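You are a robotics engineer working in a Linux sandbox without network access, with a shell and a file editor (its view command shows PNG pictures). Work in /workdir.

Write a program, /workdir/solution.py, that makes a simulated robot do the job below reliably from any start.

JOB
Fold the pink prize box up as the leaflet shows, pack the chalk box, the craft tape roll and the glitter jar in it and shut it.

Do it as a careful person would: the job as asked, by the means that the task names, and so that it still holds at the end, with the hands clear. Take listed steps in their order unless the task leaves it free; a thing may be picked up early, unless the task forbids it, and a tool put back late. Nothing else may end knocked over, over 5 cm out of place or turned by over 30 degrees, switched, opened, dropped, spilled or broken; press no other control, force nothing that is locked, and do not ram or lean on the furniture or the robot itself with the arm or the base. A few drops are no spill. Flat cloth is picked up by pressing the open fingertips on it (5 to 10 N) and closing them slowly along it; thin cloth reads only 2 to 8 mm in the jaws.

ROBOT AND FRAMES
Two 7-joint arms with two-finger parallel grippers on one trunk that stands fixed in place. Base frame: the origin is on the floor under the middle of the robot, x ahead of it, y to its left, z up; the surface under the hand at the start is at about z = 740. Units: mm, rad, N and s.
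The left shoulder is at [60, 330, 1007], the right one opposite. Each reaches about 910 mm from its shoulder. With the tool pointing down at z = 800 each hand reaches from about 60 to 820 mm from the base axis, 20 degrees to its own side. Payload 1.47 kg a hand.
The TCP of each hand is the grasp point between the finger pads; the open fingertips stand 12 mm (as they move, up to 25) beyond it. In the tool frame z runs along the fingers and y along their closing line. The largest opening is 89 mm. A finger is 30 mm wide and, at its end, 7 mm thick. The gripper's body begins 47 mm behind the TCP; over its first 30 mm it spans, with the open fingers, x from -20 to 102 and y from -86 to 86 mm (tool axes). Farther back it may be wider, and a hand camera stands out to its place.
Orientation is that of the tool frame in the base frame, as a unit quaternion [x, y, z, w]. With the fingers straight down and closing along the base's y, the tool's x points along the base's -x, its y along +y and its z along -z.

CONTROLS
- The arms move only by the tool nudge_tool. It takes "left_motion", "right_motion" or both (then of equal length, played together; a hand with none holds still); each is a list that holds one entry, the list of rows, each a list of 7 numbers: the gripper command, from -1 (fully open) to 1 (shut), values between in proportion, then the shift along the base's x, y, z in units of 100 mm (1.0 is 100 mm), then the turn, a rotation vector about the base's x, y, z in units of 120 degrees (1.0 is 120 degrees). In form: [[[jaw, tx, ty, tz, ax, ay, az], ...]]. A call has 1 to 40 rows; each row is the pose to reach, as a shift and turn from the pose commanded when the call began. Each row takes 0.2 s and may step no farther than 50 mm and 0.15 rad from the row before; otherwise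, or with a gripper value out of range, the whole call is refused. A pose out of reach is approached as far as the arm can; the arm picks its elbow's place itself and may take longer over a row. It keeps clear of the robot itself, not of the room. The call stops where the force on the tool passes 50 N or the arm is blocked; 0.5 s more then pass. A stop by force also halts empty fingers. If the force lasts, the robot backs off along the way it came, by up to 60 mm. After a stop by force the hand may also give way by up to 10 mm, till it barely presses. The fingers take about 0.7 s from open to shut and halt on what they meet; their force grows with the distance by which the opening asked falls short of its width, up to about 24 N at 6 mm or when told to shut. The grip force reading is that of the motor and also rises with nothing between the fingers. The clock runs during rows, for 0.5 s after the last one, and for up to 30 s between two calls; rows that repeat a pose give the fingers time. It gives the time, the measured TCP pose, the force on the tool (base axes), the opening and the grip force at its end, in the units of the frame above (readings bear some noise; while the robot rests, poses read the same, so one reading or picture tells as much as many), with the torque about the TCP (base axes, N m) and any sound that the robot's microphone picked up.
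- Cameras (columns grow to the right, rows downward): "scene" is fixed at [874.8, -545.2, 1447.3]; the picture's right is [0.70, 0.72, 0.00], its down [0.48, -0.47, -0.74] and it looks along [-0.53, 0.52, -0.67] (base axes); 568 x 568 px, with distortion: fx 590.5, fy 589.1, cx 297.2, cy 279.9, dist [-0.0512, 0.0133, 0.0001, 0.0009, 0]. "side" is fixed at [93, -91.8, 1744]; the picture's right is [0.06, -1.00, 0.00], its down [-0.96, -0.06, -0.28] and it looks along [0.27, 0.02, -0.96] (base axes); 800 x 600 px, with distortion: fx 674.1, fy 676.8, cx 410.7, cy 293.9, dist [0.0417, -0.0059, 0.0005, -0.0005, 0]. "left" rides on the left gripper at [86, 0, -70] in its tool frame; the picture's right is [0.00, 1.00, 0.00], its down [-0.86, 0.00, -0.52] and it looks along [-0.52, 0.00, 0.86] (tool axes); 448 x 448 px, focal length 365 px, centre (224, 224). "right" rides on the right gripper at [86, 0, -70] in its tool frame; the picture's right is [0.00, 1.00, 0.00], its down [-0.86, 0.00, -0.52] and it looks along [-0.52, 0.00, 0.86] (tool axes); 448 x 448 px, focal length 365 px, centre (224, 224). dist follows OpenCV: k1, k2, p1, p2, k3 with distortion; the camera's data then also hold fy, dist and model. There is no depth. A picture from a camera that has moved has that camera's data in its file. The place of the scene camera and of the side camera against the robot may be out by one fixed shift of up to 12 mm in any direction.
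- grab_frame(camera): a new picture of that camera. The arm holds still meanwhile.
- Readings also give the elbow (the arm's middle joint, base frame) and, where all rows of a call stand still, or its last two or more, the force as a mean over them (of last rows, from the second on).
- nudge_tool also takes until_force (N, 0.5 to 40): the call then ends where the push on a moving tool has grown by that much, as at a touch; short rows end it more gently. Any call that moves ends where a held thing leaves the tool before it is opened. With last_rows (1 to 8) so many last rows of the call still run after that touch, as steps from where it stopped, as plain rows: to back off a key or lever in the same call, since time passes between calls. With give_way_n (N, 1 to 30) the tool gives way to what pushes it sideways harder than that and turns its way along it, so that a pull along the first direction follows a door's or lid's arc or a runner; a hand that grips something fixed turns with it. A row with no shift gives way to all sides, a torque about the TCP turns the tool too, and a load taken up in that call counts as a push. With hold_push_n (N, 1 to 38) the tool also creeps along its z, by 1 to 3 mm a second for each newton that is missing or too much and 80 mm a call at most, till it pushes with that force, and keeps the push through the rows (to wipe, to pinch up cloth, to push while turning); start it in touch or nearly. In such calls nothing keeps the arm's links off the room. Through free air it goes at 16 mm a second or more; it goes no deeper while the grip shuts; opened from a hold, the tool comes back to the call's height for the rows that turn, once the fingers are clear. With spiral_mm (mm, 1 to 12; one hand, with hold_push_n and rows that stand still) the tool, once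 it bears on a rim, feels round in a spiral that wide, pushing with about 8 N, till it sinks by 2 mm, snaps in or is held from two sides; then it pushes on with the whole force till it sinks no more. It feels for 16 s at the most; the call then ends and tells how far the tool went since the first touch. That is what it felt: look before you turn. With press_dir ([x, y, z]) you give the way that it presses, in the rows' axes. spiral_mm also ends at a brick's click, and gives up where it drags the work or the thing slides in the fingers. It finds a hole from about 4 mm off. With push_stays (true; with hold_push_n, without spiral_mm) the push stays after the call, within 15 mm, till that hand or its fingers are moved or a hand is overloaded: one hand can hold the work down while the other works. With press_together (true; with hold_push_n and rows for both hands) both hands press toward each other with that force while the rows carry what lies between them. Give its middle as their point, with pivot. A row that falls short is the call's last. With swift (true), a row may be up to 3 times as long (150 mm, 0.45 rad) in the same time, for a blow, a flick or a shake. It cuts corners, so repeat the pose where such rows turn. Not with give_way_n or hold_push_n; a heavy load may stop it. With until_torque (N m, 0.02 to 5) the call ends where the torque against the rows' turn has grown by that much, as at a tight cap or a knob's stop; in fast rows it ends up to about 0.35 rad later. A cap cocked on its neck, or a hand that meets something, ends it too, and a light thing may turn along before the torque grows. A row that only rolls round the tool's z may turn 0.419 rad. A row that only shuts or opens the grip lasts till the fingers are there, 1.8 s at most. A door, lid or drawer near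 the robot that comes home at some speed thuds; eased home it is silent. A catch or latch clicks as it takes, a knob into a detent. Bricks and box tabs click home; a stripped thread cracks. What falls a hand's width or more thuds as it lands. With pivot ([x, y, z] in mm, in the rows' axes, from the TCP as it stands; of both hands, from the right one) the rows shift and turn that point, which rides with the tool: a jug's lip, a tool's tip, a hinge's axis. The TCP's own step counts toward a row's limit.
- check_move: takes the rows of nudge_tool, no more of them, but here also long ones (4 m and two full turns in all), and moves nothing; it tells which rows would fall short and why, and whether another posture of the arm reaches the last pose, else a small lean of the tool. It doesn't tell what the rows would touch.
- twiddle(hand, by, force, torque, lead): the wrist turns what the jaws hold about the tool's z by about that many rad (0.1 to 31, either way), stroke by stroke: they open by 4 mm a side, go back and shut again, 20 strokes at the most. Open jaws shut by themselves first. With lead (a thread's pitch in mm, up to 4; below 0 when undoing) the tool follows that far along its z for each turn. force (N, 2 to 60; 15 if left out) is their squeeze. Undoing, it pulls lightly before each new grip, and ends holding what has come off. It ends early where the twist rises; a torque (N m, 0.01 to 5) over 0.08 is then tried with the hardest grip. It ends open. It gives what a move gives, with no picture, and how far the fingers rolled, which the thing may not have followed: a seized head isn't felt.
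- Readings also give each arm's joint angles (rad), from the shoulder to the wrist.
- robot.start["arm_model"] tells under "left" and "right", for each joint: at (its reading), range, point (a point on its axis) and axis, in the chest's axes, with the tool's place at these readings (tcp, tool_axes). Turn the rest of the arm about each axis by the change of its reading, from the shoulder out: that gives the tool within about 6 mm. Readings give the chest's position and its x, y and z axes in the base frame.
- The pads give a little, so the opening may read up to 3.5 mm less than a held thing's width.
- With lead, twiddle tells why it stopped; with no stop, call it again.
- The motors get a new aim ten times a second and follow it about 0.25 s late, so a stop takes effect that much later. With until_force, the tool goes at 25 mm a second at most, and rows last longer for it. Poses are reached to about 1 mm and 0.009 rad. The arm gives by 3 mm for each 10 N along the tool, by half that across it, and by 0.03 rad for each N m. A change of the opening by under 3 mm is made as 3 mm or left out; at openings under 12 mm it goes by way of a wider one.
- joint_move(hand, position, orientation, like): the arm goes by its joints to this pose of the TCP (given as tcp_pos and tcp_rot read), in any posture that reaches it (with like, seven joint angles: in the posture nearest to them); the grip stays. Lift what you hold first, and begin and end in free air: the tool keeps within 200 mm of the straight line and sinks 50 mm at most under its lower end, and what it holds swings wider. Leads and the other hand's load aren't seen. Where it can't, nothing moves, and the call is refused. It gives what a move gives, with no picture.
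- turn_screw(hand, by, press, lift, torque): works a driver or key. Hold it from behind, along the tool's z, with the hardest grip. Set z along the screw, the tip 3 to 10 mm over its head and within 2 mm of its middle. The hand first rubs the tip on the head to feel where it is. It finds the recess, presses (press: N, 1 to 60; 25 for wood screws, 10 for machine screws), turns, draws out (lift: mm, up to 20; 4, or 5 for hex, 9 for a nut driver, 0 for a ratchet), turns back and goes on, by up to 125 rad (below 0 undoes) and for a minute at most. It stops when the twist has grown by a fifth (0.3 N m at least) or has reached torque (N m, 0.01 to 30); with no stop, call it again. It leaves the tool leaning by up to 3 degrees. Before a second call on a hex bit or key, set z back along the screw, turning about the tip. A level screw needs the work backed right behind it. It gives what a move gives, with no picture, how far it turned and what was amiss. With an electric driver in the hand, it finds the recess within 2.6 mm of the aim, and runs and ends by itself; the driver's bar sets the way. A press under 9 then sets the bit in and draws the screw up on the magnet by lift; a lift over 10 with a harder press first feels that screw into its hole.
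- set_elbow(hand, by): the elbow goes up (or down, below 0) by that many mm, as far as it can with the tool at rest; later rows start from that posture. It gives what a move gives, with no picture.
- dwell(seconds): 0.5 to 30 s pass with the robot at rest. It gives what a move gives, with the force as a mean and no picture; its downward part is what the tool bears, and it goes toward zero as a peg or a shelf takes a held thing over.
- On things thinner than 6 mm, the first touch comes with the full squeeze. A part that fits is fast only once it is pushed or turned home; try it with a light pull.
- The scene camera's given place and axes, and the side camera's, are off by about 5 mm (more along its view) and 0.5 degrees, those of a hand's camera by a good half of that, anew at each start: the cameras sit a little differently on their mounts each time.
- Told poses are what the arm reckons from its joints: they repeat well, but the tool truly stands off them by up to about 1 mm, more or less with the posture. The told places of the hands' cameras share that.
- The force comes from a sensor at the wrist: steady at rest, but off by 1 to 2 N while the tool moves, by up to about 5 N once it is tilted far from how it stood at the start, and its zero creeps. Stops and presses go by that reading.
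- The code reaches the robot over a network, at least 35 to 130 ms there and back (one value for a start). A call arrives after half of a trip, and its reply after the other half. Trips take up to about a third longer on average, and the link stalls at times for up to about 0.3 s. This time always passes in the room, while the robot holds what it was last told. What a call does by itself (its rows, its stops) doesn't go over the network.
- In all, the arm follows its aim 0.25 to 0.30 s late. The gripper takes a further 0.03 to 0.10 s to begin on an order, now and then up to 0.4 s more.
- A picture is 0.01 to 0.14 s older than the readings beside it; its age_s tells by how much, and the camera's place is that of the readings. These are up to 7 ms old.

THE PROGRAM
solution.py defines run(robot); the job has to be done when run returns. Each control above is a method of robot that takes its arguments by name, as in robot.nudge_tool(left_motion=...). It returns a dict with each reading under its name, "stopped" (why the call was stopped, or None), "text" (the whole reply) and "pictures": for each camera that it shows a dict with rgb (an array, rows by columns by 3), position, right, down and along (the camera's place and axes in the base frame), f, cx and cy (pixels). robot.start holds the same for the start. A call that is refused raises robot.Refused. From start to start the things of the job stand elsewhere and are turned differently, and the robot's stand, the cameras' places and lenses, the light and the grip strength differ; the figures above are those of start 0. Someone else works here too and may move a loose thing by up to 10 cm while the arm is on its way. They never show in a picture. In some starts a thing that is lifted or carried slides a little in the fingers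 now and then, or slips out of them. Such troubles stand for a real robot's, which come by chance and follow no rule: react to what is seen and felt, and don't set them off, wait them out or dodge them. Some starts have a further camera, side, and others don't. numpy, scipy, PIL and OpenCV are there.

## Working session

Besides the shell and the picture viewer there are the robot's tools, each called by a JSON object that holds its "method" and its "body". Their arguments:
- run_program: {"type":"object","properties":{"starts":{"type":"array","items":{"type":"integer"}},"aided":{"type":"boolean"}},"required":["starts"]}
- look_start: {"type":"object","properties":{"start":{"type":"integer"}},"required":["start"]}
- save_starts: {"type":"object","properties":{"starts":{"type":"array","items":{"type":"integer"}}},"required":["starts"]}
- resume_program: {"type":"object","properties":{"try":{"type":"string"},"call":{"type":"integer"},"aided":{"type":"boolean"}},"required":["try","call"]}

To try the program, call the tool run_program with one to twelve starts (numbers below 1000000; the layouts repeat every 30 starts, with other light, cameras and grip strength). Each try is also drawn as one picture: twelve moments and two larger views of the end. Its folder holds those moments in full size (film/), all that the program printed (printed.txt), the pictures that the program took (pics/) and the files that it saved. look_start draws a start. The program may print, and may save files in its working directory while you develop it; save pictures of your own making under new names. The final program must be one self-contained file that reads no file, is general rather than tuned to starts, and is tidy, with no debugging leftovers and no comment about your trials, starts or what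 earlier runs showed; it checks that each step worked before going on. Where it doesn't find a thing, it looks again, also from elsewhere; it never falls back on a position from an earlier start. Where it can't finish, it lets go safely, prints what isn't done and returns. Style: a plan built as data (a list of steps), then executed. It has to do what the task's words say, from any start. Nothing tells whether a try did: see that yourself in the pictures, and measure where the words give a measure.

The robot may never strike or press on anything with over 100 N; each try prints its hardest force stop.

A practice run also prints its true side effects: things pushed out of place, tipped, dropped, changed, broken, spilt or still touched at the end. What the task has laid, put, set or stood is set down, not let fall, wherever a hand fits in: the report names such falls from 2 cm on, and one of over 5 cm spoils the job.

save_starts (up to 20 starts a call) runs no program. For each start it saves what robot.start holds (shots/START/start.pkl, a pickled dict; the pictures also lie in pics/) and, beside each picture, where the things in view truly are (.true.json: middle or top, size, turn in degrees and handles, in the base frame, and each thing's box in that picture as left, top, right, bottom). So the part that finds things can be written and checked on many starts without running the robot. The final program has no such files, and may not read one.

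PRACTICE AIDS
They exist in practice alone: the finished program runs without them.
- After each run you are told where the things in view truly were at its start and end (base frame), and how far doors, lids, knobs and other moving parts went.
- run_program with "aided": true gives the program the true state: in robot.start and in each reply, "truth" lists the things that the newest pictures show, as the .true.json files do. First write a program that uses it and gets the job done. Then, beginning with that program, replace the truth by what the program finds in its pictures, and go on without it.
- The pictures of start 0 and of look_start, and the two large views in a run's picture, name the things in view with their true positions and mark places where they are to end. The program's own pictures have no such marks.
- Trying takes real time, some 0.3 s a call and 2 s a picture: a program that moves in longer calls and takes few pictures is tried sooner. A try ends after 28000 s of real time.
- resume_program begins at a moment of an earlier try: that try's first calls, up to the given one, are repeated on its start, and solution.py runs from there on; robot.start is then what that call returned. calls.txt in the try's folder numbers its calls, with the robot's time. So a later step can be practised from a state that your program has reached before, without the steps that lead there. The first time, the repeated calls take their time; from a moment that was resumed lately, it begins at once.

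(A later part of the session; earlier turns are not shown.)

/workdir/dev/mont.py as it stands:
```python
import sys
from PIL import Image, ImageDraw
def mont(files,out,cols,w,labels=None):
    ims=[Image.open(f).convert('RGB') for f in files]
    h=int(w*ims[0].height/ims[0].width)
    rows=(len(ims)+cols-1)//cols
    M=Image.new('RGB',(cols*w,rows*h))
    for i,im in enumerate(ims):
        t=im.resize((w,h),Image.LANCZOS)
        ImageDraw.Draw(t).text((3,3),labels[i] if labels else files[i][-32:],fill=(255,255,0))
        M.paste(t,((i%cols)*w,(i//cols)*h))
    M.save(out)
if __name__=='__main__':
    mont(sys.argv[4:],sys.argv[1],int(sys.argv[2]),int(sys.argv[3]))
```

View /workdir/dev/m1.png

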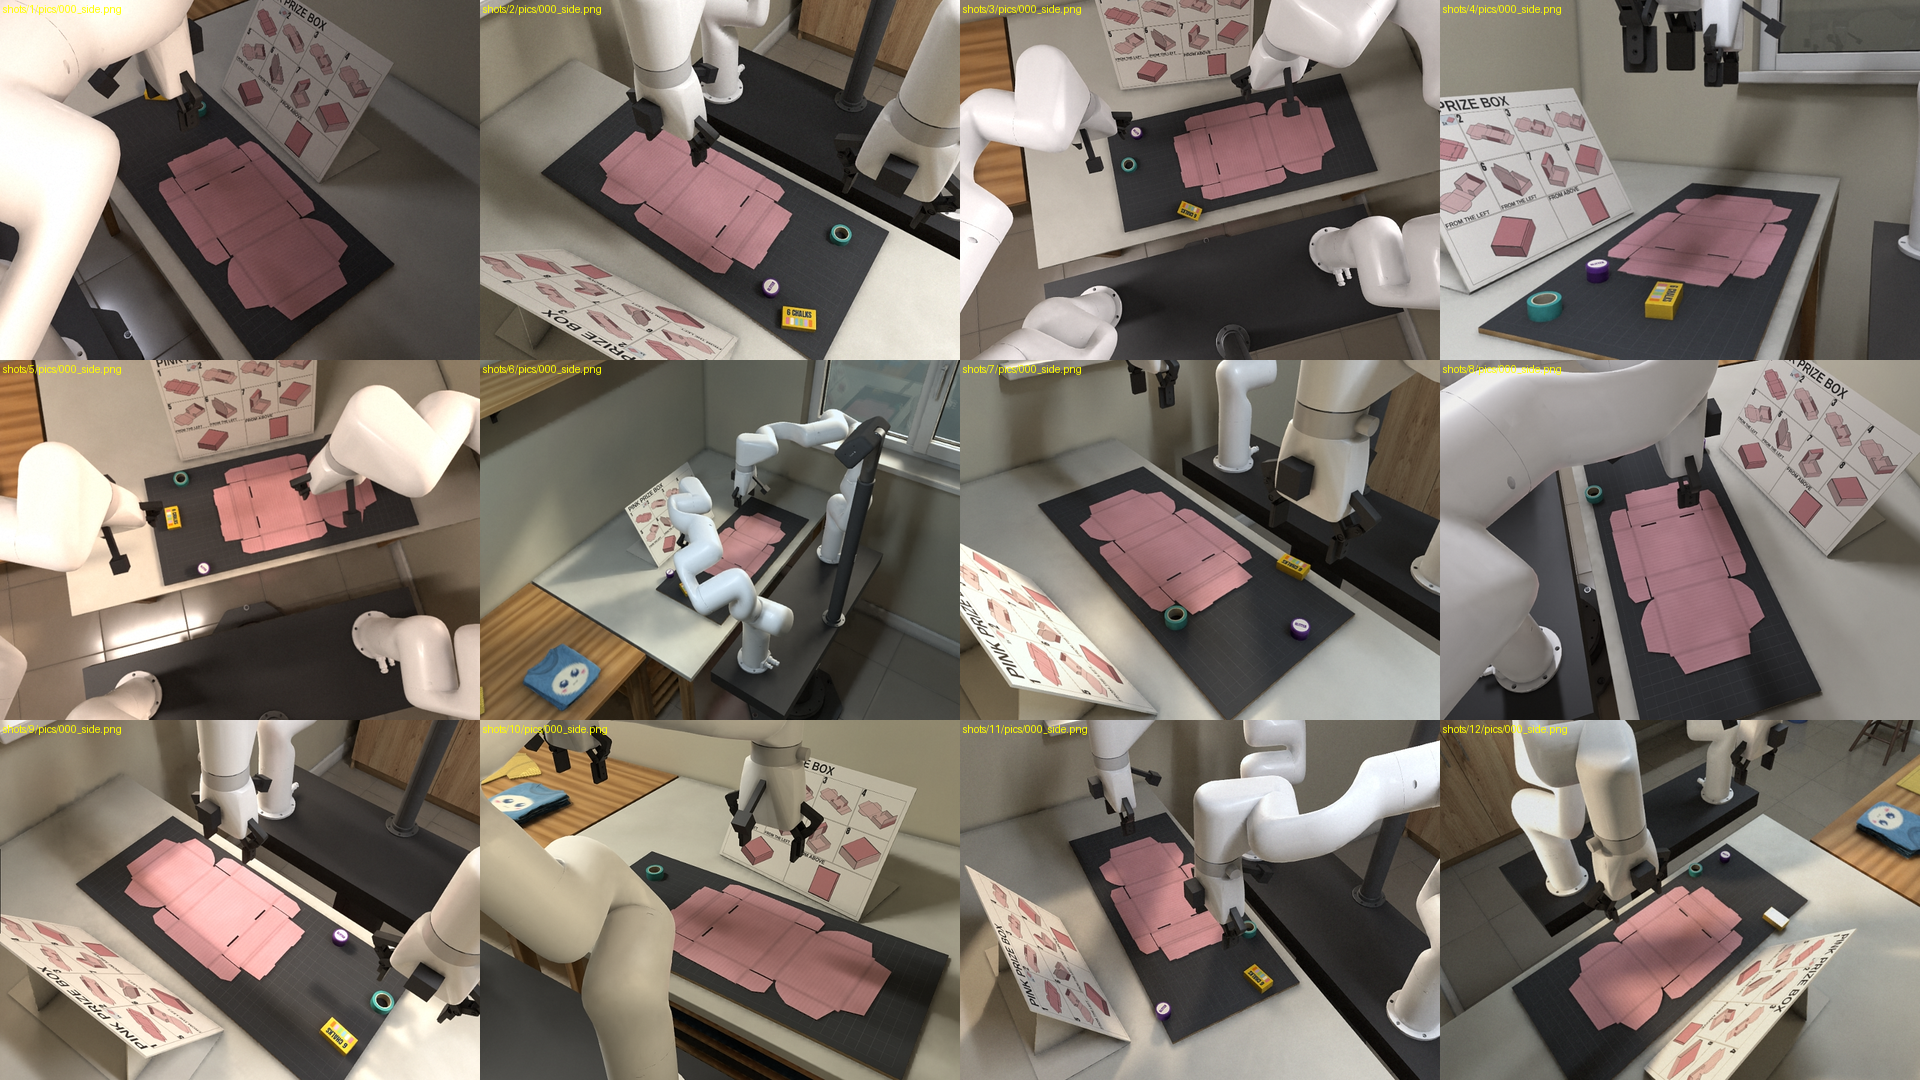

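View /workdir/dev/m2.png

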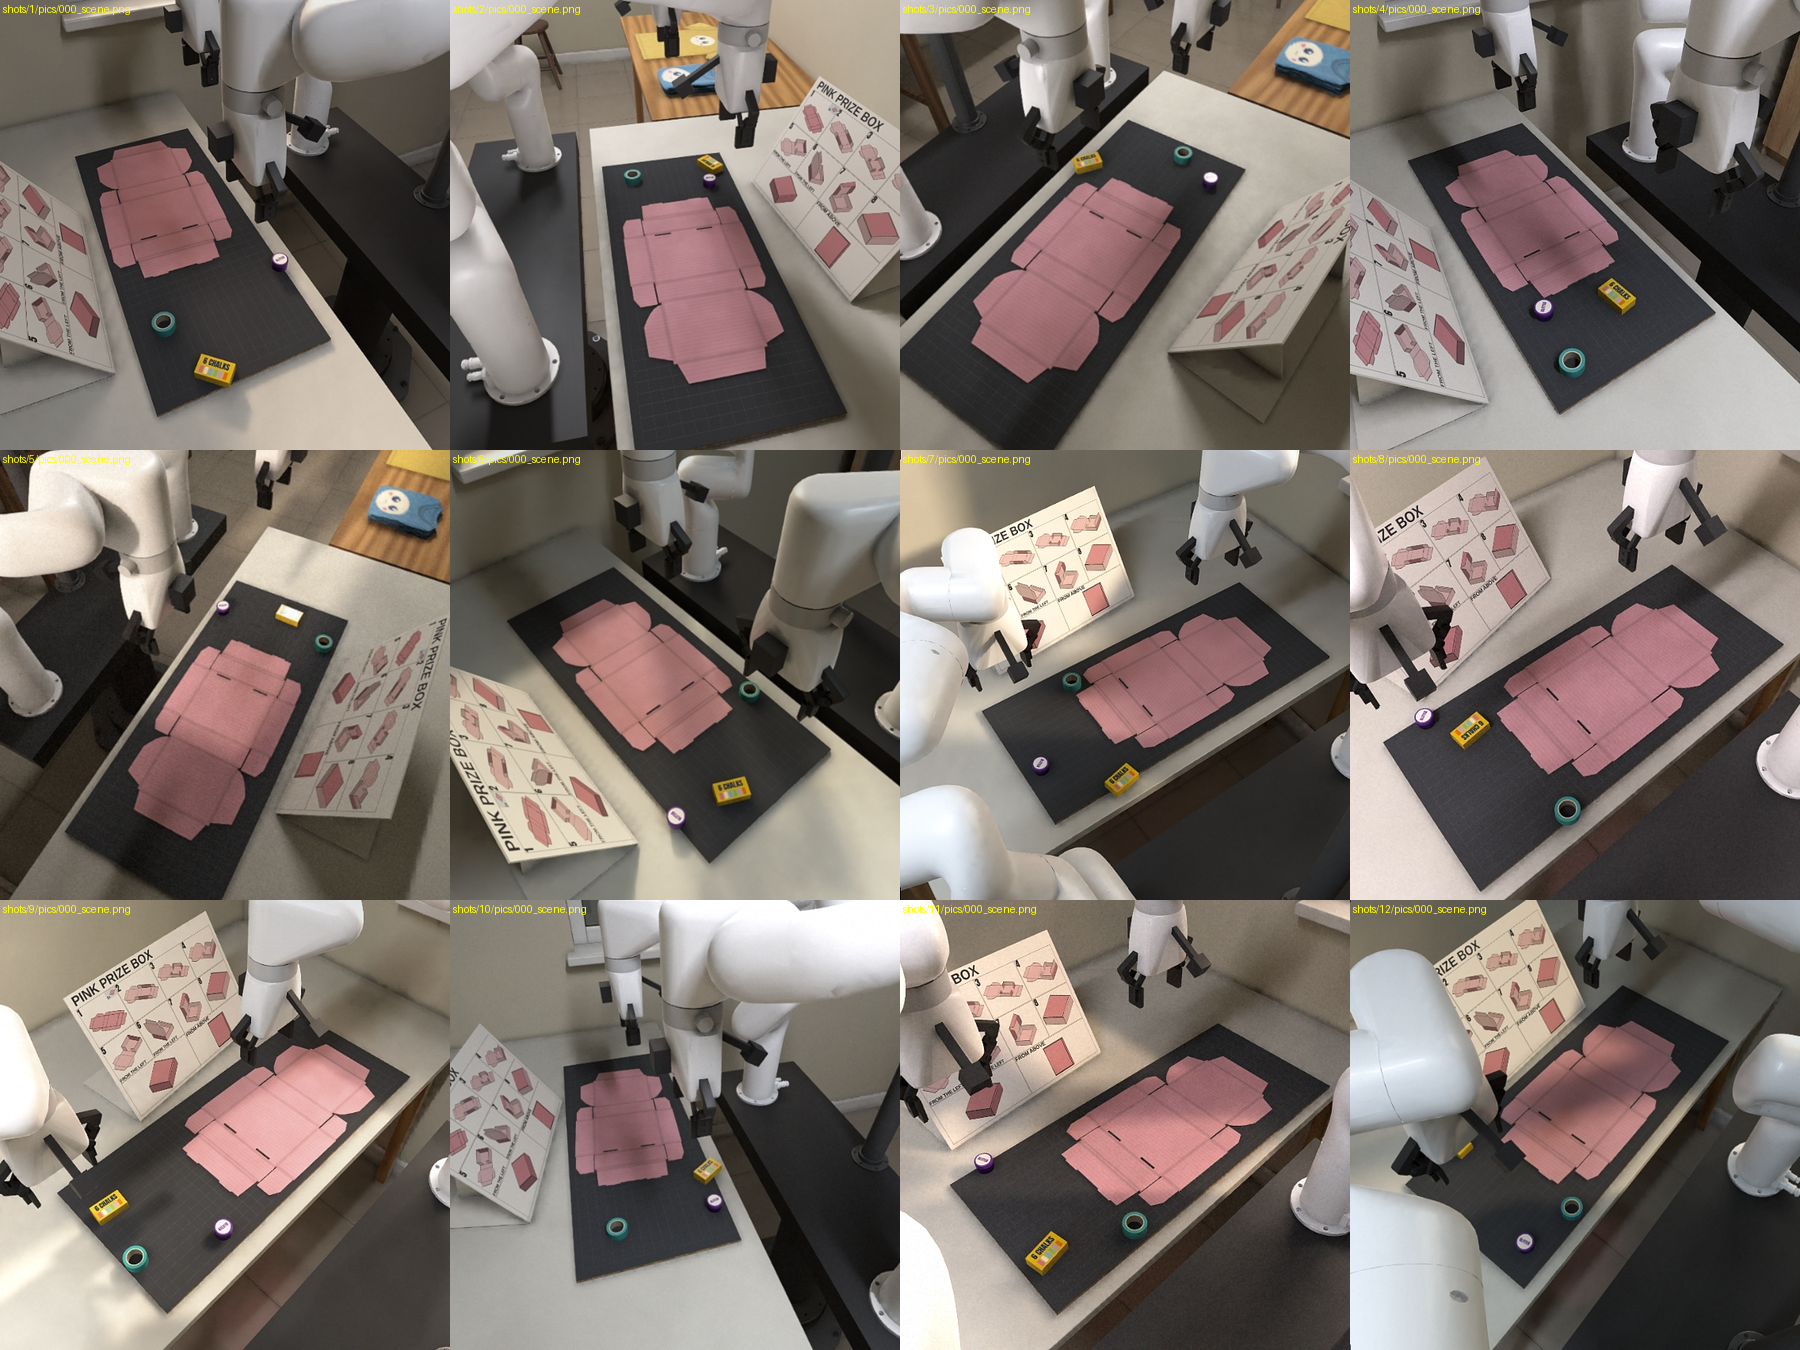

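```bash
cd /workdir; cat > dev/lib0.py <<'E'
import numpy as np, cv2, pickle
from scipy.spatial.transform import Rotation as Rot, Slerp

DOWN = Rot.from_quat([0, 1, 0, 0])
def rz(d): return Rot.from_euler('z', d, degrees=True)
def ry(d): return Rot.from_euler('y', d, degrees=True)
def rx(d): return Rot.from_euler('x', d, degrees=True)
def jaw_of(w): return float(np.clip(1 - 2 * w / 89.0, -1, 1))

class Bot:
    def __init__(s, robot):
        s.r = robot
        s.last = robot.start
        s.n = 0
        s.cmd = {h: [np.array(robot.start[h + '_tcp_pos'], float), Rot.from_quat(robot.start[h + '_tcp_rot']), robot.start[h + '_gripper_width']] for h in ('left', 'right')}
    def pos(s, h): return np.array(s.last[h + '_tcp_pos'], float)
    def rot(s, h): return Rot.from_quat(s.last[h + '_tcp_rot'])
    def rows(s, h, way, step=40, turn=0.13):
        p, R, w = s.cmd[h]
        out = []
        for q, Q, v in way:
            q = p if q is None else np.array(q, float)
            Q = R if Q is None else Q
            v = w if v is None else v
            d = (Q * R.inv()).as_rotvec()
            n = max(1, int(np.ceil(max(np.linalg.norm(q - p) / step, np.linalg.norm(d) / turn))))
            for i in range(1, n + 1):
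                t = i / n
                out.append((p + (q - p) * t, Rot.from_rotvec(d * t) * R, w + (v - w) * t if n > 1 else v))
            p, R, w = q, Q, v
        return out
    def go(s, left=None, right=None, step=40, turn=0.13, quiet=False, **kw):
        plan = {h: s.rows(h, w, step, turn) for h, w in (('left', left), ('right', right)) if w}
        n = max(len(v) for v in plan.values())
        for h in plan: plan[h] += [plan[h][-1]] * (n - len(plan[h]))
        for a in range(0, n, 40):
            args = {}
            for h, rows in plan.items():
                p0, R0, _ = s.cmd[h]
                args[h + '_motion'] = [[[jaw_of(w), *((p - p0) / 100).tolist(), *((R * R0.inv()).as_rotvec() / np.radians(120)).tolist()] for p, R, w in rows[a:a + 40]]]
            res = s.r.nudge_tool(**args, **kw)
            s.last = res
            for h, rows in plan.items():
                s.cmd[h] = list(rows[a:a + 40][-1])
                if res['stopped'] or kw.get('hold_push_n') or kw.get('give_way_n'):
                    s.cmd[h][0], s.cmd[h][1] = s.pos(h), s.rot(h)
                if not quiet:
                    print(f"t={res['t']:.1f} {h} cmd {np.round(rows[a:a+40][-1][0],1)} at {s.pos(h)} dR {np.degrees((s.rot(h)*rows[a:a+40][-1][1].inv()).magnitude()):.1f} F {res[h+'_contact_force']} w {res[h+'_gripper_width']} g {res[h+'_grip_force']} stop {res['stopped']} snd {res.get('sound')}")
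            if res['stopped']: break
        return res
    def snap(s, cam, name=None):
        res = s.r.grab_frame(camera=cam)
        pic = res['pictures'][cam]
        s.n += 1
        name = name or f'{s.n:03d}'
        cv2.imwrite(f'v_{name}_{cam}.png', pic['rgb'][:, :, ::-1])
        pickle.dump({'pic': pic, 'truth': res.get('truth'), 'res': {k: v for k, v in res.items() if k != 'pictures'}}, open(f'v_{name}_{cam}.pkl', 'wb'))
        return res
E
cat > dev/e1.py <<'E'

def look(b, h, campos, pitch, yaw=0):
    R = rz(yaw) * ry(-pitch) * DOWN
    p = np.array(campos) - R.apply([86, 0, -70])
    return (p, R, 89)

def run(robot):
    b = Bot(robot)
    b.go(left=[((400, 330, 1050), None, None)])
    for i, (c, pt) in enumerate([((480, -60, 1060), 15), ((610, 20, 1070), 10), ((610, -140, 1070), 10), ((540, 20, 990), 10), ((540, -140, 990), 10)]):
        r = b.go(right=[look(b, 'right', c, pt)])
        if i == 0: print(r['text'], list(r.keys()), list(r['pictures']))
        b.snap('right', f'leaf{i}')
    for i, c in enumerate([(402, -200, 1200), (402, -60, 1000), (402, -330, 1000)]):
        b.go(right=[look(b, 'right', c, -20)])
        b.snap('right', f'top{i}')
    r = b.snap('side', 'all')
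    print(r['text'])
E
cat dev/lib0.py dev/e1.py > solution.py
```

```text
(no output)
```

{"method": "run_program", "body": {"starts": [0], "aided": true}}

```text
start 0: the program ran to its end; ended at 18 s after 18 calls; force stops 0; side effects: none; picture: runs/003_start0/film.png
truly, at the start (base frame, mm): pink prize box middle [402.0, -148.0, 749.0], turned 179.0 degrees; chalk box middle [289.0, 131.0, 758.0], turned 120.0 degrees; pink prize box inside top [402.0, -150.0, 751.0], turned 179.0 degrees; craft tape roll middle [384.0, 150.0, 758.0], turned -35.0 degrees; glitter jar middle [291.0, 49.0, 760.0], turned 150.0 degrees; pink prize box back wall middle [400.0, -244.0, 749.0], turned to -0.0 degrees (shut 90.0, open 0.0); pink prize box left back ear middle [510.0, -245.0, 749.0], turned to 0.0 degrees (shut 90.0, open 0.0); project board middle [401.0, -160.0, 744.0], turned -91.0 degrees; pink prize box left side middle [512.0, -150.0, 749.0], turned to 0.0 degrees (shut 90.0, open 0.0); pink prize box lid middle [398.0, -334.0, 749.0], turned to 0.0 degrees (shut 90.0, open 0.0); pink prize box left lid wing middle [499.0, -339.0, 749.0], turned to 0.0 degrees (shut 90.0, open 0.0); pink prize box right back ear middle [290.0, -241.0, 749.0], turned to 0.0 degrees (shut 90.0, open 0.0); pink prize box right side middle [291.0, -146.0, 749.0], turned to 0.0 degrees (shut 90.0, open 0.0); pink prize box right lid wing middle [298.0, -336.0, 749.0], turned to 0.0 degrees (shut 90.0, open 0.0); pink prize box front wall middle [403.0, -52.0, 749.0], turned to -0.0 degrees (shut 90.0, open 0.0); pink prize box lid flap middle [397.0, -420.0, 749.0], turned to 0.0 degrees (shut 90.0, open 0.0)
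truly, at the end (base frame, mm): pink prize box middle [402.0, -148.0, 749.0], turned 179.0 degrees; chalk box middle [289.0, 131.0, 758.0], turned 120.0 degrees; pink prize box inside top [402.0, -150.0, 751.0], turned 179.0 degrees; craft tape roll middle [384.0, 150.0, 758.0], turned -35.0 degrees; glitter jar middle [291.0, 49.0, 760.0], turned 150.0 degrees; pink prize box lid middle [398.0, -334.0, 749.0], turned to 0.0 degrees (shut 90.0, open 0.0); pink prize box lid flap middle [397.0, -420.0, 749.0], turned to 0.0 degrees (shut 90.0, open 0.0); pink prize box left lid wing middle [499.0, -339.0, 749.0], turned to 0.0 degrees (shut 90.0, open 0.0); pink prize box back wall middle [400.0, -244.0, 749.0], turned to -0.0 degrees (shut 90.0, open 0.0); pink prize box right lid wing middle [298.0, -336.0, 749.0], turned to 0.0 degrees (shut 90.0, open 0.0); pink prize box left back ear middle [510.0, -245.0, 749.0], turned to 0.0 degrees (shut 90.0, open 0.0); pink prize box right back ear middle [290.0, -241.0, 749.0], turned to 0.0 degrees (shut 90.0, open 0.0); project board middle [401.0, -160.0, 744.0], turned -91.0 degrees; pink prize box left side middle [512.0, -150.0, 749.0], turned to 0.0 degrees (shut 90.0, open 0.0); pink prize box right side middle [291.0, -146.0, 749.0], turned to 0.0 degrees (shut 90.0, open 0.0); pink prize box front wall middle [403.0, -52.0, 749.0], turned to -0.0 degrees (shut 90.0, open 0.0)
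truly, parts that move: pink prize box back wall turns from 90 (shut) to 0 (open) degrees: -0 at the start, -0 to -0 on the way, -0 at the end; pink prize box left back ear turns from 90 (shut) to 0 (open) degrees: 0 at the start, 0 to 0 on the way, 0 at the end; pink prize box left side turns from 90 (shut) to 0 (open) degrees: 0 at the start, 0 to 0 on the way, 0 at the end; pink prize box lid turns from 90 (shut) to 0 (open) degrees: 0 at the start, 0 to 0 on the way, 0 at the end; pink prize box left lid wing turns from 90 (shut) to 0 (open) degrees: 0 at the start, 0 to 0 on the way, 0 at the end; pink prize box right back ear turns from 90 (shut) to 0 (open) degrees: 0 at the start, 0 to 0 on the way, 0 at the end; pink prize box right side turns from 90 (shut) to 0 (open) degrees: 0 at the start, 0 to 0 on the way, 0 at the end; pink prize box right lid wing turns from 90 (shut) to 0 (open) degrees: 0 at the start, 0 to 0 on the way, 0 at the end
t=1.6 left cmd [ 400.  330. 1050.] at [ 399.5  330.3 1049.7] dR 0.1 F [-0.1, 0.0, -0.3] w 88.8 g 0.3 stop None snd None
t=3.4 right cmd [ 581.2  -60.  1014.6] at [ 580.7  -60.4 1014.8] dR 0.3 F [0.4, 0.1, 0.2] w 88.8 g 0.0 stop None snd None
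t: 3.4
left_tcp_pos: [399.8, 329.4, 1050.0]
left_tcp_rot: [-0.001, 1.0, 0.0, 0.0]
left_contact_force: [-0.3, -0.1, -0.1]
left_moment: [0.02, -0.05, 0.0]
left_gripper_width: 88.8
left_grip_force: 0.2
left_joint angles: [0.538, -0.531, -0.417, 2.248, -0.211, 1.389, -2.93]
left_elbow: [-21.1, 403.1, 1284.0]
right_tcp_pos: [580.7, -60.4, 1014.8]
right_tcp_rot: [-0.001, 0.992, 0.0, 0.128]
right_contact_force: [0.4, 0.1, 0.2]
right_moment: [-0.01, 0.05, 0.0]
right_gripper_width: 88.8
right_grip_force: 0.0
right_joint angles: [2.625, -0.504, -1.852, 1.689, -0.71, 1.171, -2.213]
right_elbow: [219.2, -361.9, 1257.1]
right joints allow a turn about the tool's z of: [5.411, -1.047]
chest position: [-0.1, 0.1, 1007.0]
chest axes: [[1.0, 0.0, 0.0], [0.0, 1.0, 0.0], [0.0, 0.0, 1.0]] ['stopped', 'text', 't', 'left_tcp_pos', 'left_tcp_rot', 'left_contact_force', 'left_moment', 'left_gripper_width', 'left_grip_force', 'left_joint angles', 'left_elbow', 'right_tcp_pos', 'right_tcp_rot', 'right_contact_force', 'right_moment', 'right_gripper_width', 'right_grip_force', 'right_joint angles', 'right_elbow', "right joints allow a turn about the tool's z of", 'chest position', 'chest axes', 'truth', 'pictures'] []
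t=4.9 right cmd [ 706.8   20.  1016. ] at [ 660.9   -9.6 1014.9] dR 1.7 F [-0.2, 0.3, -0.1] w 88.8 g 0.0 stop None snd None
t=6.5 right cmd [ 706.8 -140.  1016. ] at [ 660.4 -170.2 1015.3] dR 1.7 F [0.0, -0.1, -0.2] w 88.8 g 0.1 stop None snd None
t=8.2 right cmd [636.8  20.  936. ] at [591.6 -10.  935.2] dR 1.8 F [0.4, 0.1, 0.1] w 88.8 g 0.0 stop None snd None
t=10.4 right cmd [ 636.8 -140.   936. ] at [ 590.6 -168.4  935.3] dR 1.6 F [0.2, 0.5, 0.3] w 88.8 g 0.1 stop None snd None
t=13.3 right cmd [ 458.9 -200.  1104.8] at [ 413.2 -229.4 1104.1] dR 1.7 F [-0.5, 0.3, -0.4] w 88.8 g 0.1 stop None snd None
t=15.5 right cmd [458.9 -60.  904.8] at [413.4 -89.5 903.8] dR 1.6 F [-0.6, 0.5, -0.4] w 88.8 g 0.1 stop None snd None
t=17.6 right cmd [ 458.9 -330.   904.8] at [ 413.4 -360.1  904. ] dR 1.7 F [-0.8, 0.4, -0.1] w 88.8 g 0.0 stop None snd None
taken
```

```bash
cd /workdir; ls runs/003_start0 runs/003_start0/*/; cat runs/003_start0/calls.txt | cut -c1-300; tail -40 runs/003_start0/printed.txt | cut -c1-200
```

```text
runs/003_start0:
calls.txt
film
film.png
pics
printed.txt
solution.py
v_all_side.pkl
v_all_side.png
v_leaf0_right.pkl
v_leaf0_right.png
v_leaf1_right.pkl
v_leaf1_right.png
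v_leaf2_right.pkl
v_leaf2_right.png
v_leaf3_right.pkl
v_leaf3_right.png
v_leaf4_right.pkl
v_leaf4_right.png
v_top0_right.pkl
v_top0_right.png
v_top1_right.pkl
v_top1_right.png
v_top2_right.pkl
v_top2_right.png

runs/003_start0/film/:
00_0s.png
01_0s.png
02_7s.png
03_7s.png
04_7s.png
05_7s.png
06_13s.png
07_13s.png
08_13s.png
09_13s.png
10_18s.png
11_18s.png

runs/003_start0/pics/:
000_left.json
000_left.png
000_right.json
000_right.png
000_scene.json
000_scene.png
000_side.json
000_side.png
003_right.json
003_right.png
005_right.json
005_right.png
008_right.json
008_right.png
010_right.json
010_right.png
012_right.json
012_right.png
015_right.json
015_right.png
017_right.json
017_right.png
019_right.json
019_right.png
020_side.json
020_side.png
1 1.6 s nudge_tool
2 3.4 s nudge_tool
3 3.4 s grab_frame
4 4.9 s nudge_tool
5 5.0 s grab_frame
6 6.5 s nudge_tool
7 6.6 s grab_frame
8 8.2 s nudge_tool
9 8.3 s grab_frame
10 10.4 s nudge_tool
11 10.5 s grab_frame
12 13.3 s nudge_tool
13 13.3 s grab_frame
14 15.5 s nudge_tool
15 15.6 s grab_frame
16 17.6 s nudge_tool
17 17.6 s grab_frame
18 17.7 s grab_frame
t=1.6 left cmd [ 400.  330. 1050.] at [ 399.5  330.3 1049.7] dR 0.1 F [-0.1, 0.0, -0.3] w 88.8 g 0.3 stop None snd None
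t=3.4 right cmd [ 581.2  -60.  1014.6] at [ 580.7  -60.4 1014.8] dR 0.3 F [0.4, 0.1, 0.2] w 88.8 g 0.0 stop None snd None
t: 3.4
left_tcp_pos: [399.8, 329.4, 1050.0]
left_tcp_rot: [-0.001, 1.0, 0.0, 0.0]
left_contact_force: [-0.3, -0.1, -0.1]
left_moment: [0.02, -0.05, 0.0]
left_gripper_width: 88.8
left_grip_force: 0.2
left_joint angles: [0.538, -0.531, -0.417, 2.248, -0.211, 1.389, -2.93]
left_elbow: [-21.1, 403.1, 1284.0]
right_tcp_pos: [580.7, -60.4, 1014.8]
right_tcp_rot: [-0.001, 0.992, 0.0, 0.128]
right_contact_force: [0.4, 0.1, 0.2]
right_moment: [-0.01, 0.05, 0.0]
right_gripper_width: 88.8
right_grip_force: 0.0
right_joint angles: [2.625, -0.504, -1.852, 1.689, -0.71, 1.171, -2.213]
right_elbow: [219.2, -361.9, 1257.1]
right joints allow a turn about the tool's z of: [5.411, -1.047]
chest position: [-0.1, 0.1, 1007.0]
chest axes: [[1.0, 0.0, 0.0], [0.0, 1.0, 0.0], [0.0, 0.0, 1.0]] ['stopped', 'text', 't', 'left_tcp_pos', 'left_tcp_rot', 'left_contact_force', 'left_moment', 'left_gripper_width', 'left_grip_force', '
t=4.9 right cmd [ 706.8   20.  1016. ] at [ 660.9   -9.6 1014.9] dR 1.7 F [-0.2, 0.3, -0.1] w 88.8 g 0.0 stop None snd None
t=6.5 right cmd [ 706.8 -140.  1016. ] at [ 660.4 -170.2 1015.3] dR 1.7 F [0.0, -0.1, -0.2] w 88.8 g 0.1 stop None snd None
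t=8.2 right cmd [636.8  20.  936. ] at [591.6 -10.  935.2] dR 1.8 F [0.4, 0.1, 0.1] w 88.8 g 0.0 stop None snd None
t=10.4 right cmd [ 636.8 -140.   936. ] at [ 590.6 -168.4  935.3] dR 1.6 F [0.2, 0.5, 0.3] w 88.8 g 0.1 stop None snd None
t=13.3 right cmd [ 458.9 -200.  1104.8] at [ 413.2 -229.4 1104.1] dR 1.7 F [-0.5, 0.3, -0.4] w 88.8 g 0.1 stop None snd None
t=15.5 right cmd [458.9 -60.  904.8] at [413.4 -89.5 903.8] dR 1.6 F [-0.6, 0.5, -0.4] w 88.8 g 0.1 stop None snd None
t=17.6 right cmd [ 458.9 -330.   904.8] at [ 413.4 -360.1  904. ] dR 1.7 F [-0.8, 0.4, -0.1] w 88.8 g 0.0 stop None snd None
taken
```

```bash
cd /workdir; R=runs/003_start0; python3 dev/mont.py dev/m1.png 2 896 $R/v_leaf1_right.png $R/v_leaf2_right.png $R/v_leaf3_right.png $R/v_leaf4_right.png;  python3 dev/mont.py dev/m2.png 2 800 $R/v_leaf0_right.png $R/v_top?_right.png; python3 -c "
import pickle
print(pickle.load(open('$R/v_leaf1_right.pkl','rb'))['res']['text'])"
```

```text
taken
```

View /workdir/dev/m1.png

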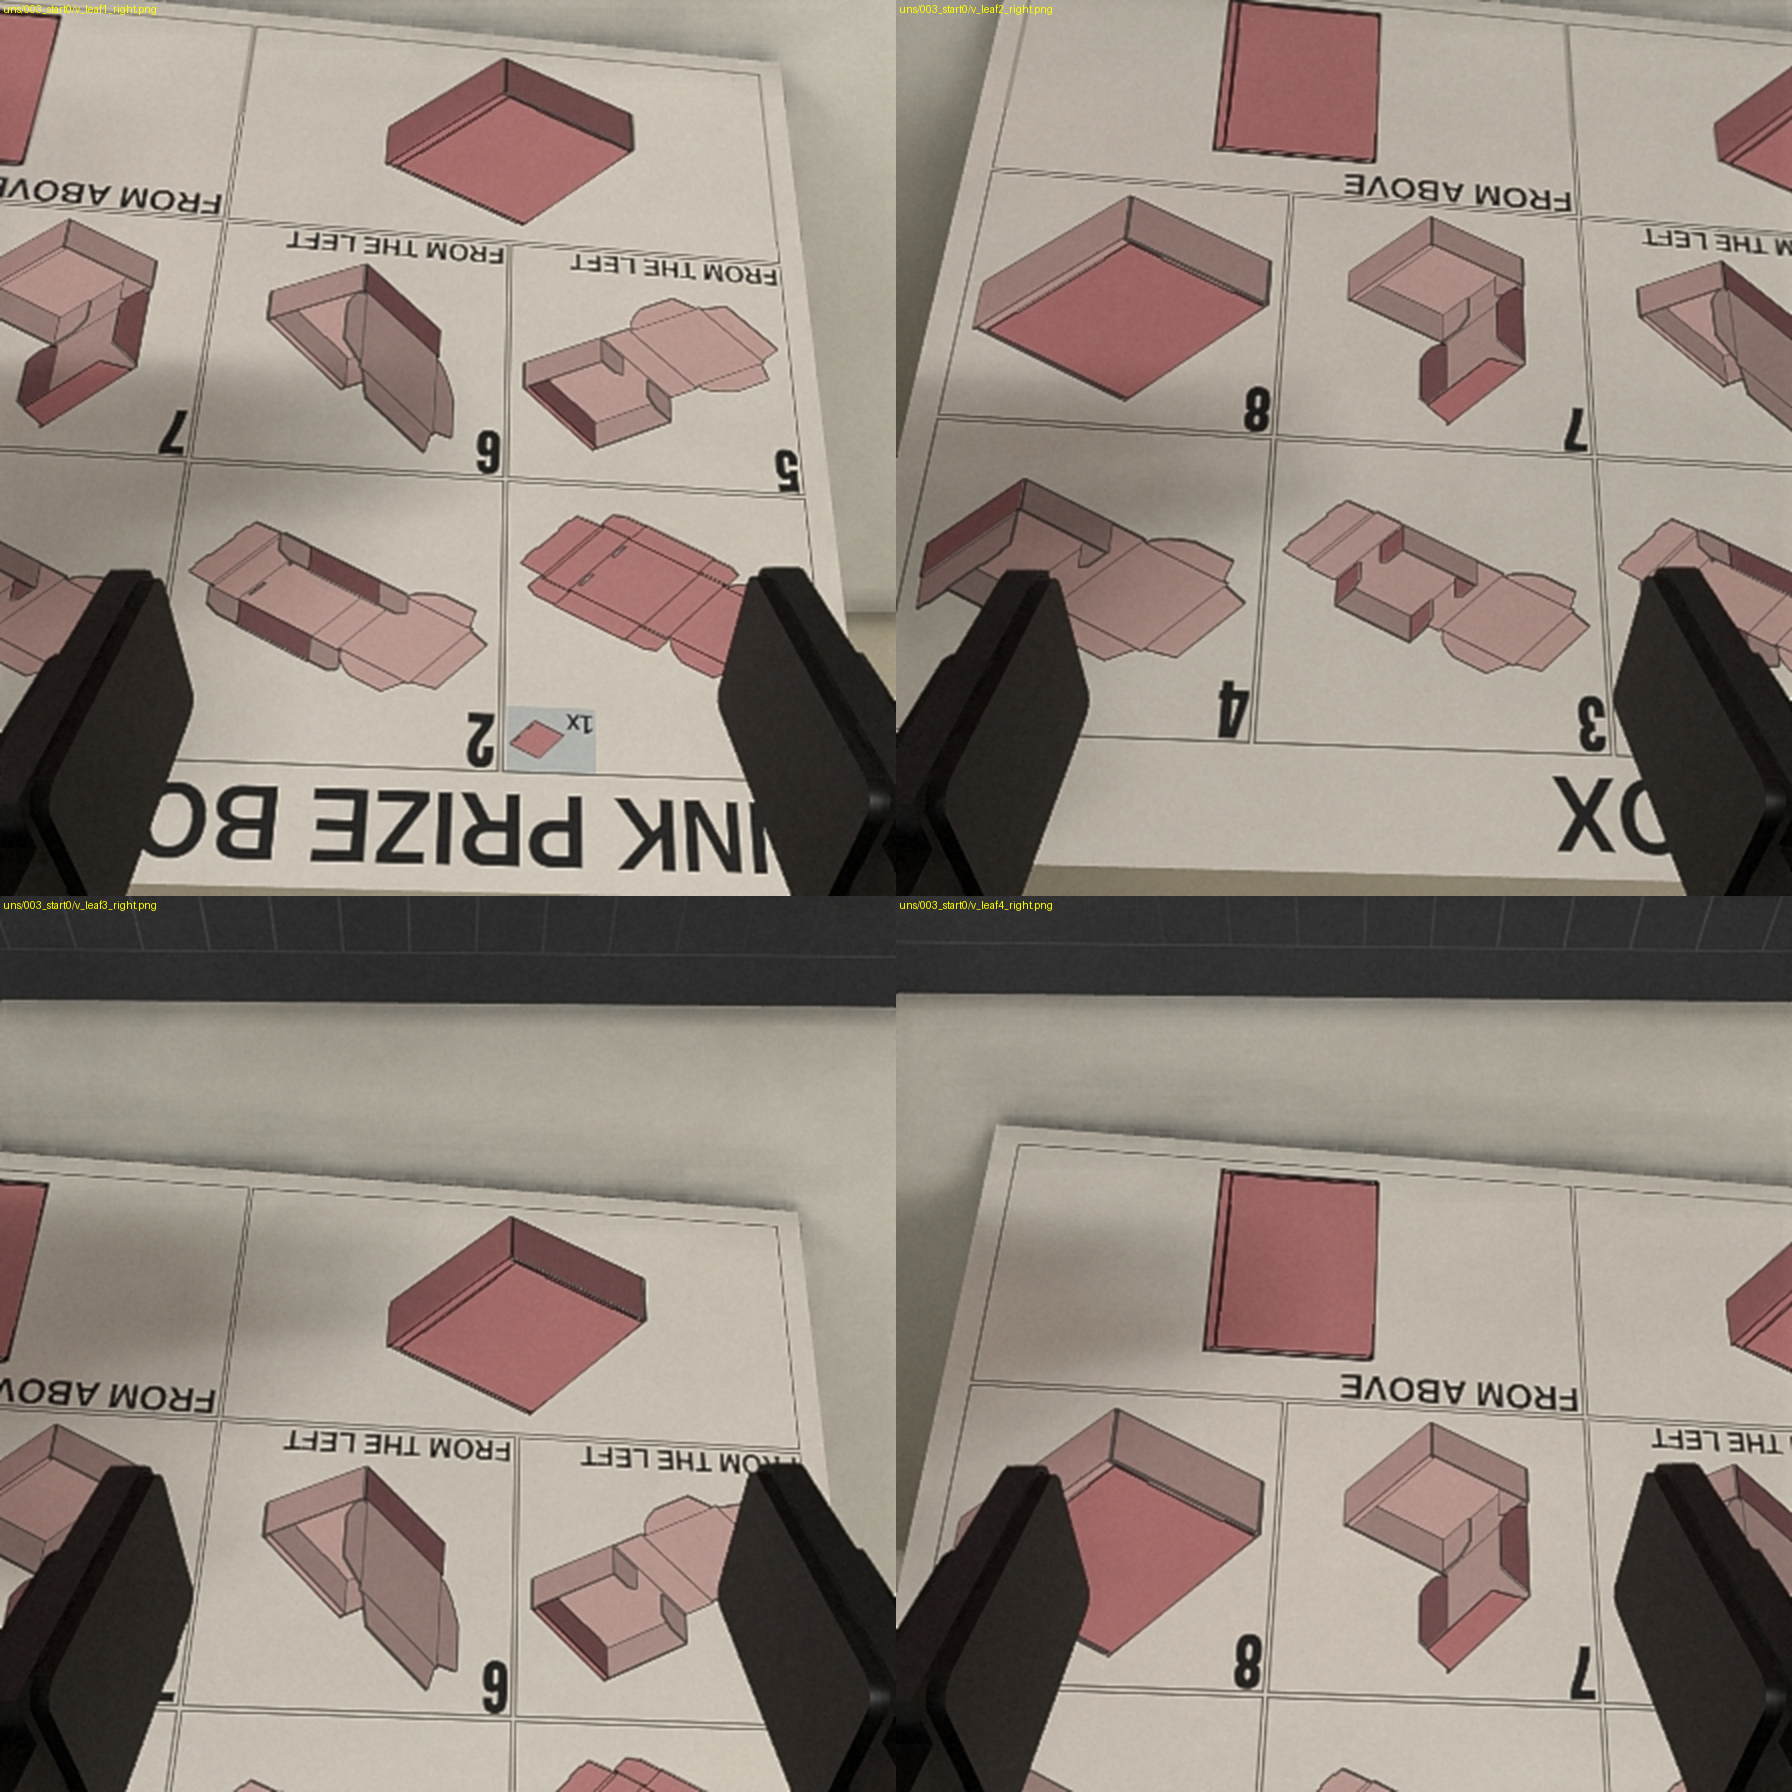

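View /workdir/dev/m2.png

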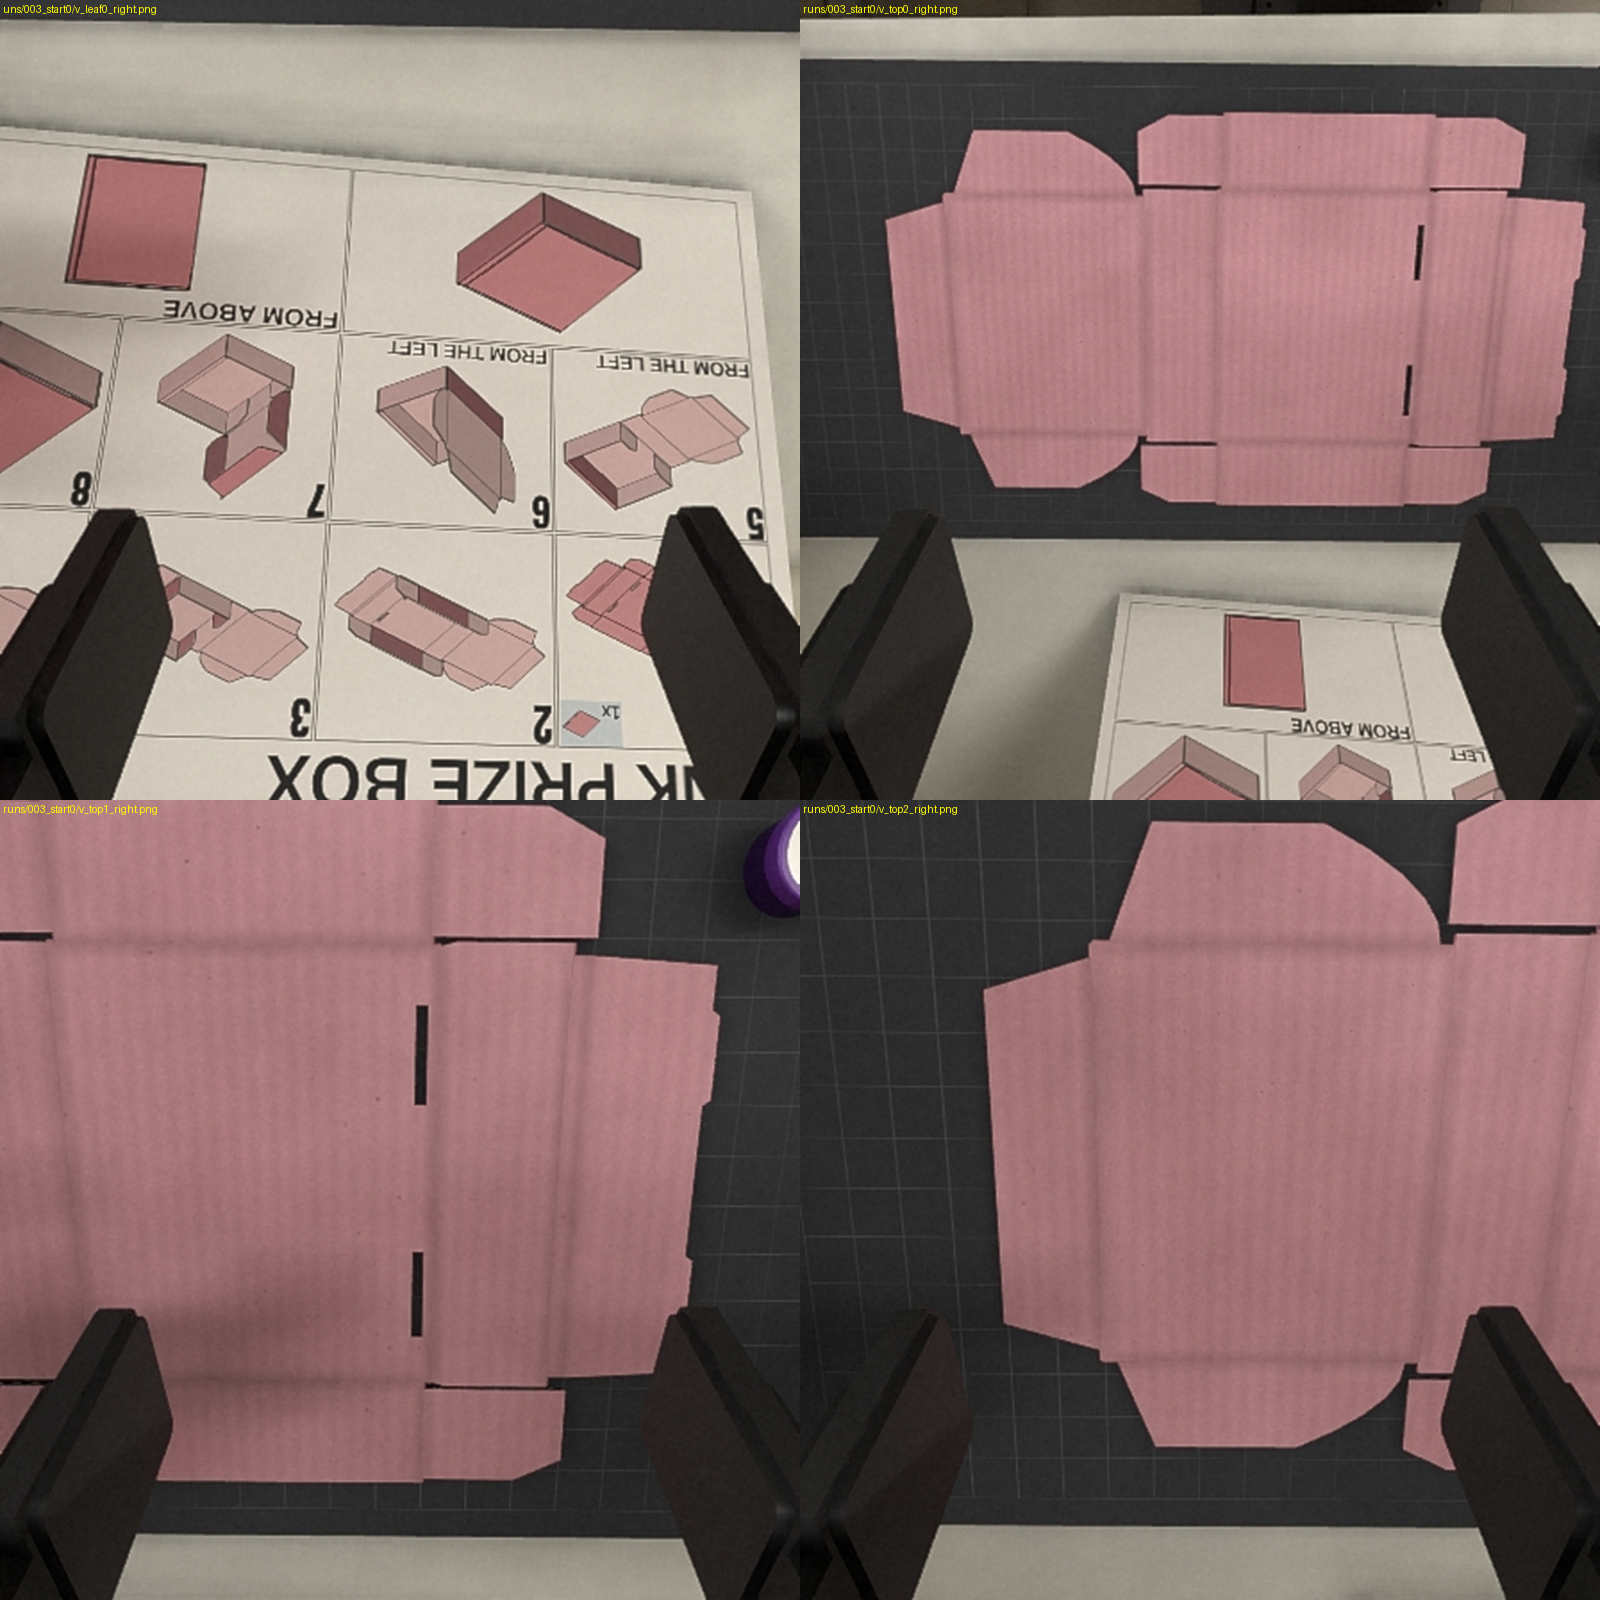

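```bash
cd /workdir; cat > dev/rect.py <<'E'
import numpy as np, cv2, pickle
def proj(pic,P):
    d=np.asarray(P,float)-pic['position']
    z=d@pic['along']; x=d@pic['right']/z; y=d@pic['down']/z
    if 'dist' in pic:
        k1,k2,p1,p2,k3=pic['dist']; r=x*x+y*y; s=1+k1*r+k2*r*r+k3*r**3
        x,y=x*s+2*p1*x*y+p2*(r+2*x*x), y*s+p1*(r+2*y*y)+2*p2*x*y
    return np.stack([pic['cx']+pic['f']*x,pic['cy']+pic.get('fy',pic['f'])*y],-1)
def ortho(pic,c,yaw,us,vs,z):
    a=np.radians(yaw); U=np.array([np.cos(a),np.sin(a),0]); V=np.array([-np.sin(a),np.cos(a),0])
    P=np.array([c[0],c[1],z])+us[:,None,None]*U+vs[None,:,None]*V
    q=proj(pic,P).astype(np.float32)-0.5
    return cv2.remap(pic['rgb'],q[...,0],q[...,1],cv2.INTER_CUBIC)
E
python3 - <<'E'
import sys; sys.path.insert(0,'dev')
from rect import *
from PIL import Image
R='runs/003_start0/'
a=Image.open(R+'v_leaf1_right.png').rotate(180); b=Image.open(R+'v_leaf2_right.png').rotate(180)
M=Image.new('RGB',(1800,1800))
M.paste(a.crop((40,55,370,350)).resize((990,885),Image.LANCZOS),(0,0))
M.paste(b.crop((80,65,448,360)).resize((1104,885),Image.LANCZOS),(0,900))
M.crop((0,0,1104,1800)).save('dev/m1.png')
s=4
us=np.arange(-145,145,1/s); vs=np.arange(-320,200,1/s)
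ims=[]
for i in range(3):
    pic=pickle.load(open(R+f'v_top{i}_right.pkl','rb'))['pic']
    ims.append(ortho(pic,(401.6,-148.2),-1.1,us,vs,751))
im=ims[0].copy()
k=int((320-70)*s)
im[:,k:]=ims[1][:,k:]; im[:,:k-int(40*s)]=ims[2][:,:k-int(40*s)]
for u in range(-140,141,20):
    cv2.line(im,(0,(u+145)*s),(im.shape[1],(u+145)*s),(0,255,255),1); cv2.putText(im,str(u),(2,(u+145)*s-2),0,.5,(255,255,0))
for v in range(-320,200,20):
    cv2.line(im,((v+320)*s,0),((v+320)*s,im.shape[0]),(0,255,255),1); cv2.putText(im,str(v),((v+320)*s+2,12),0,.5,(255,255,0))
Image.fromarray(im).save('dev/m2.png')
E
```

```text
(no output)
```

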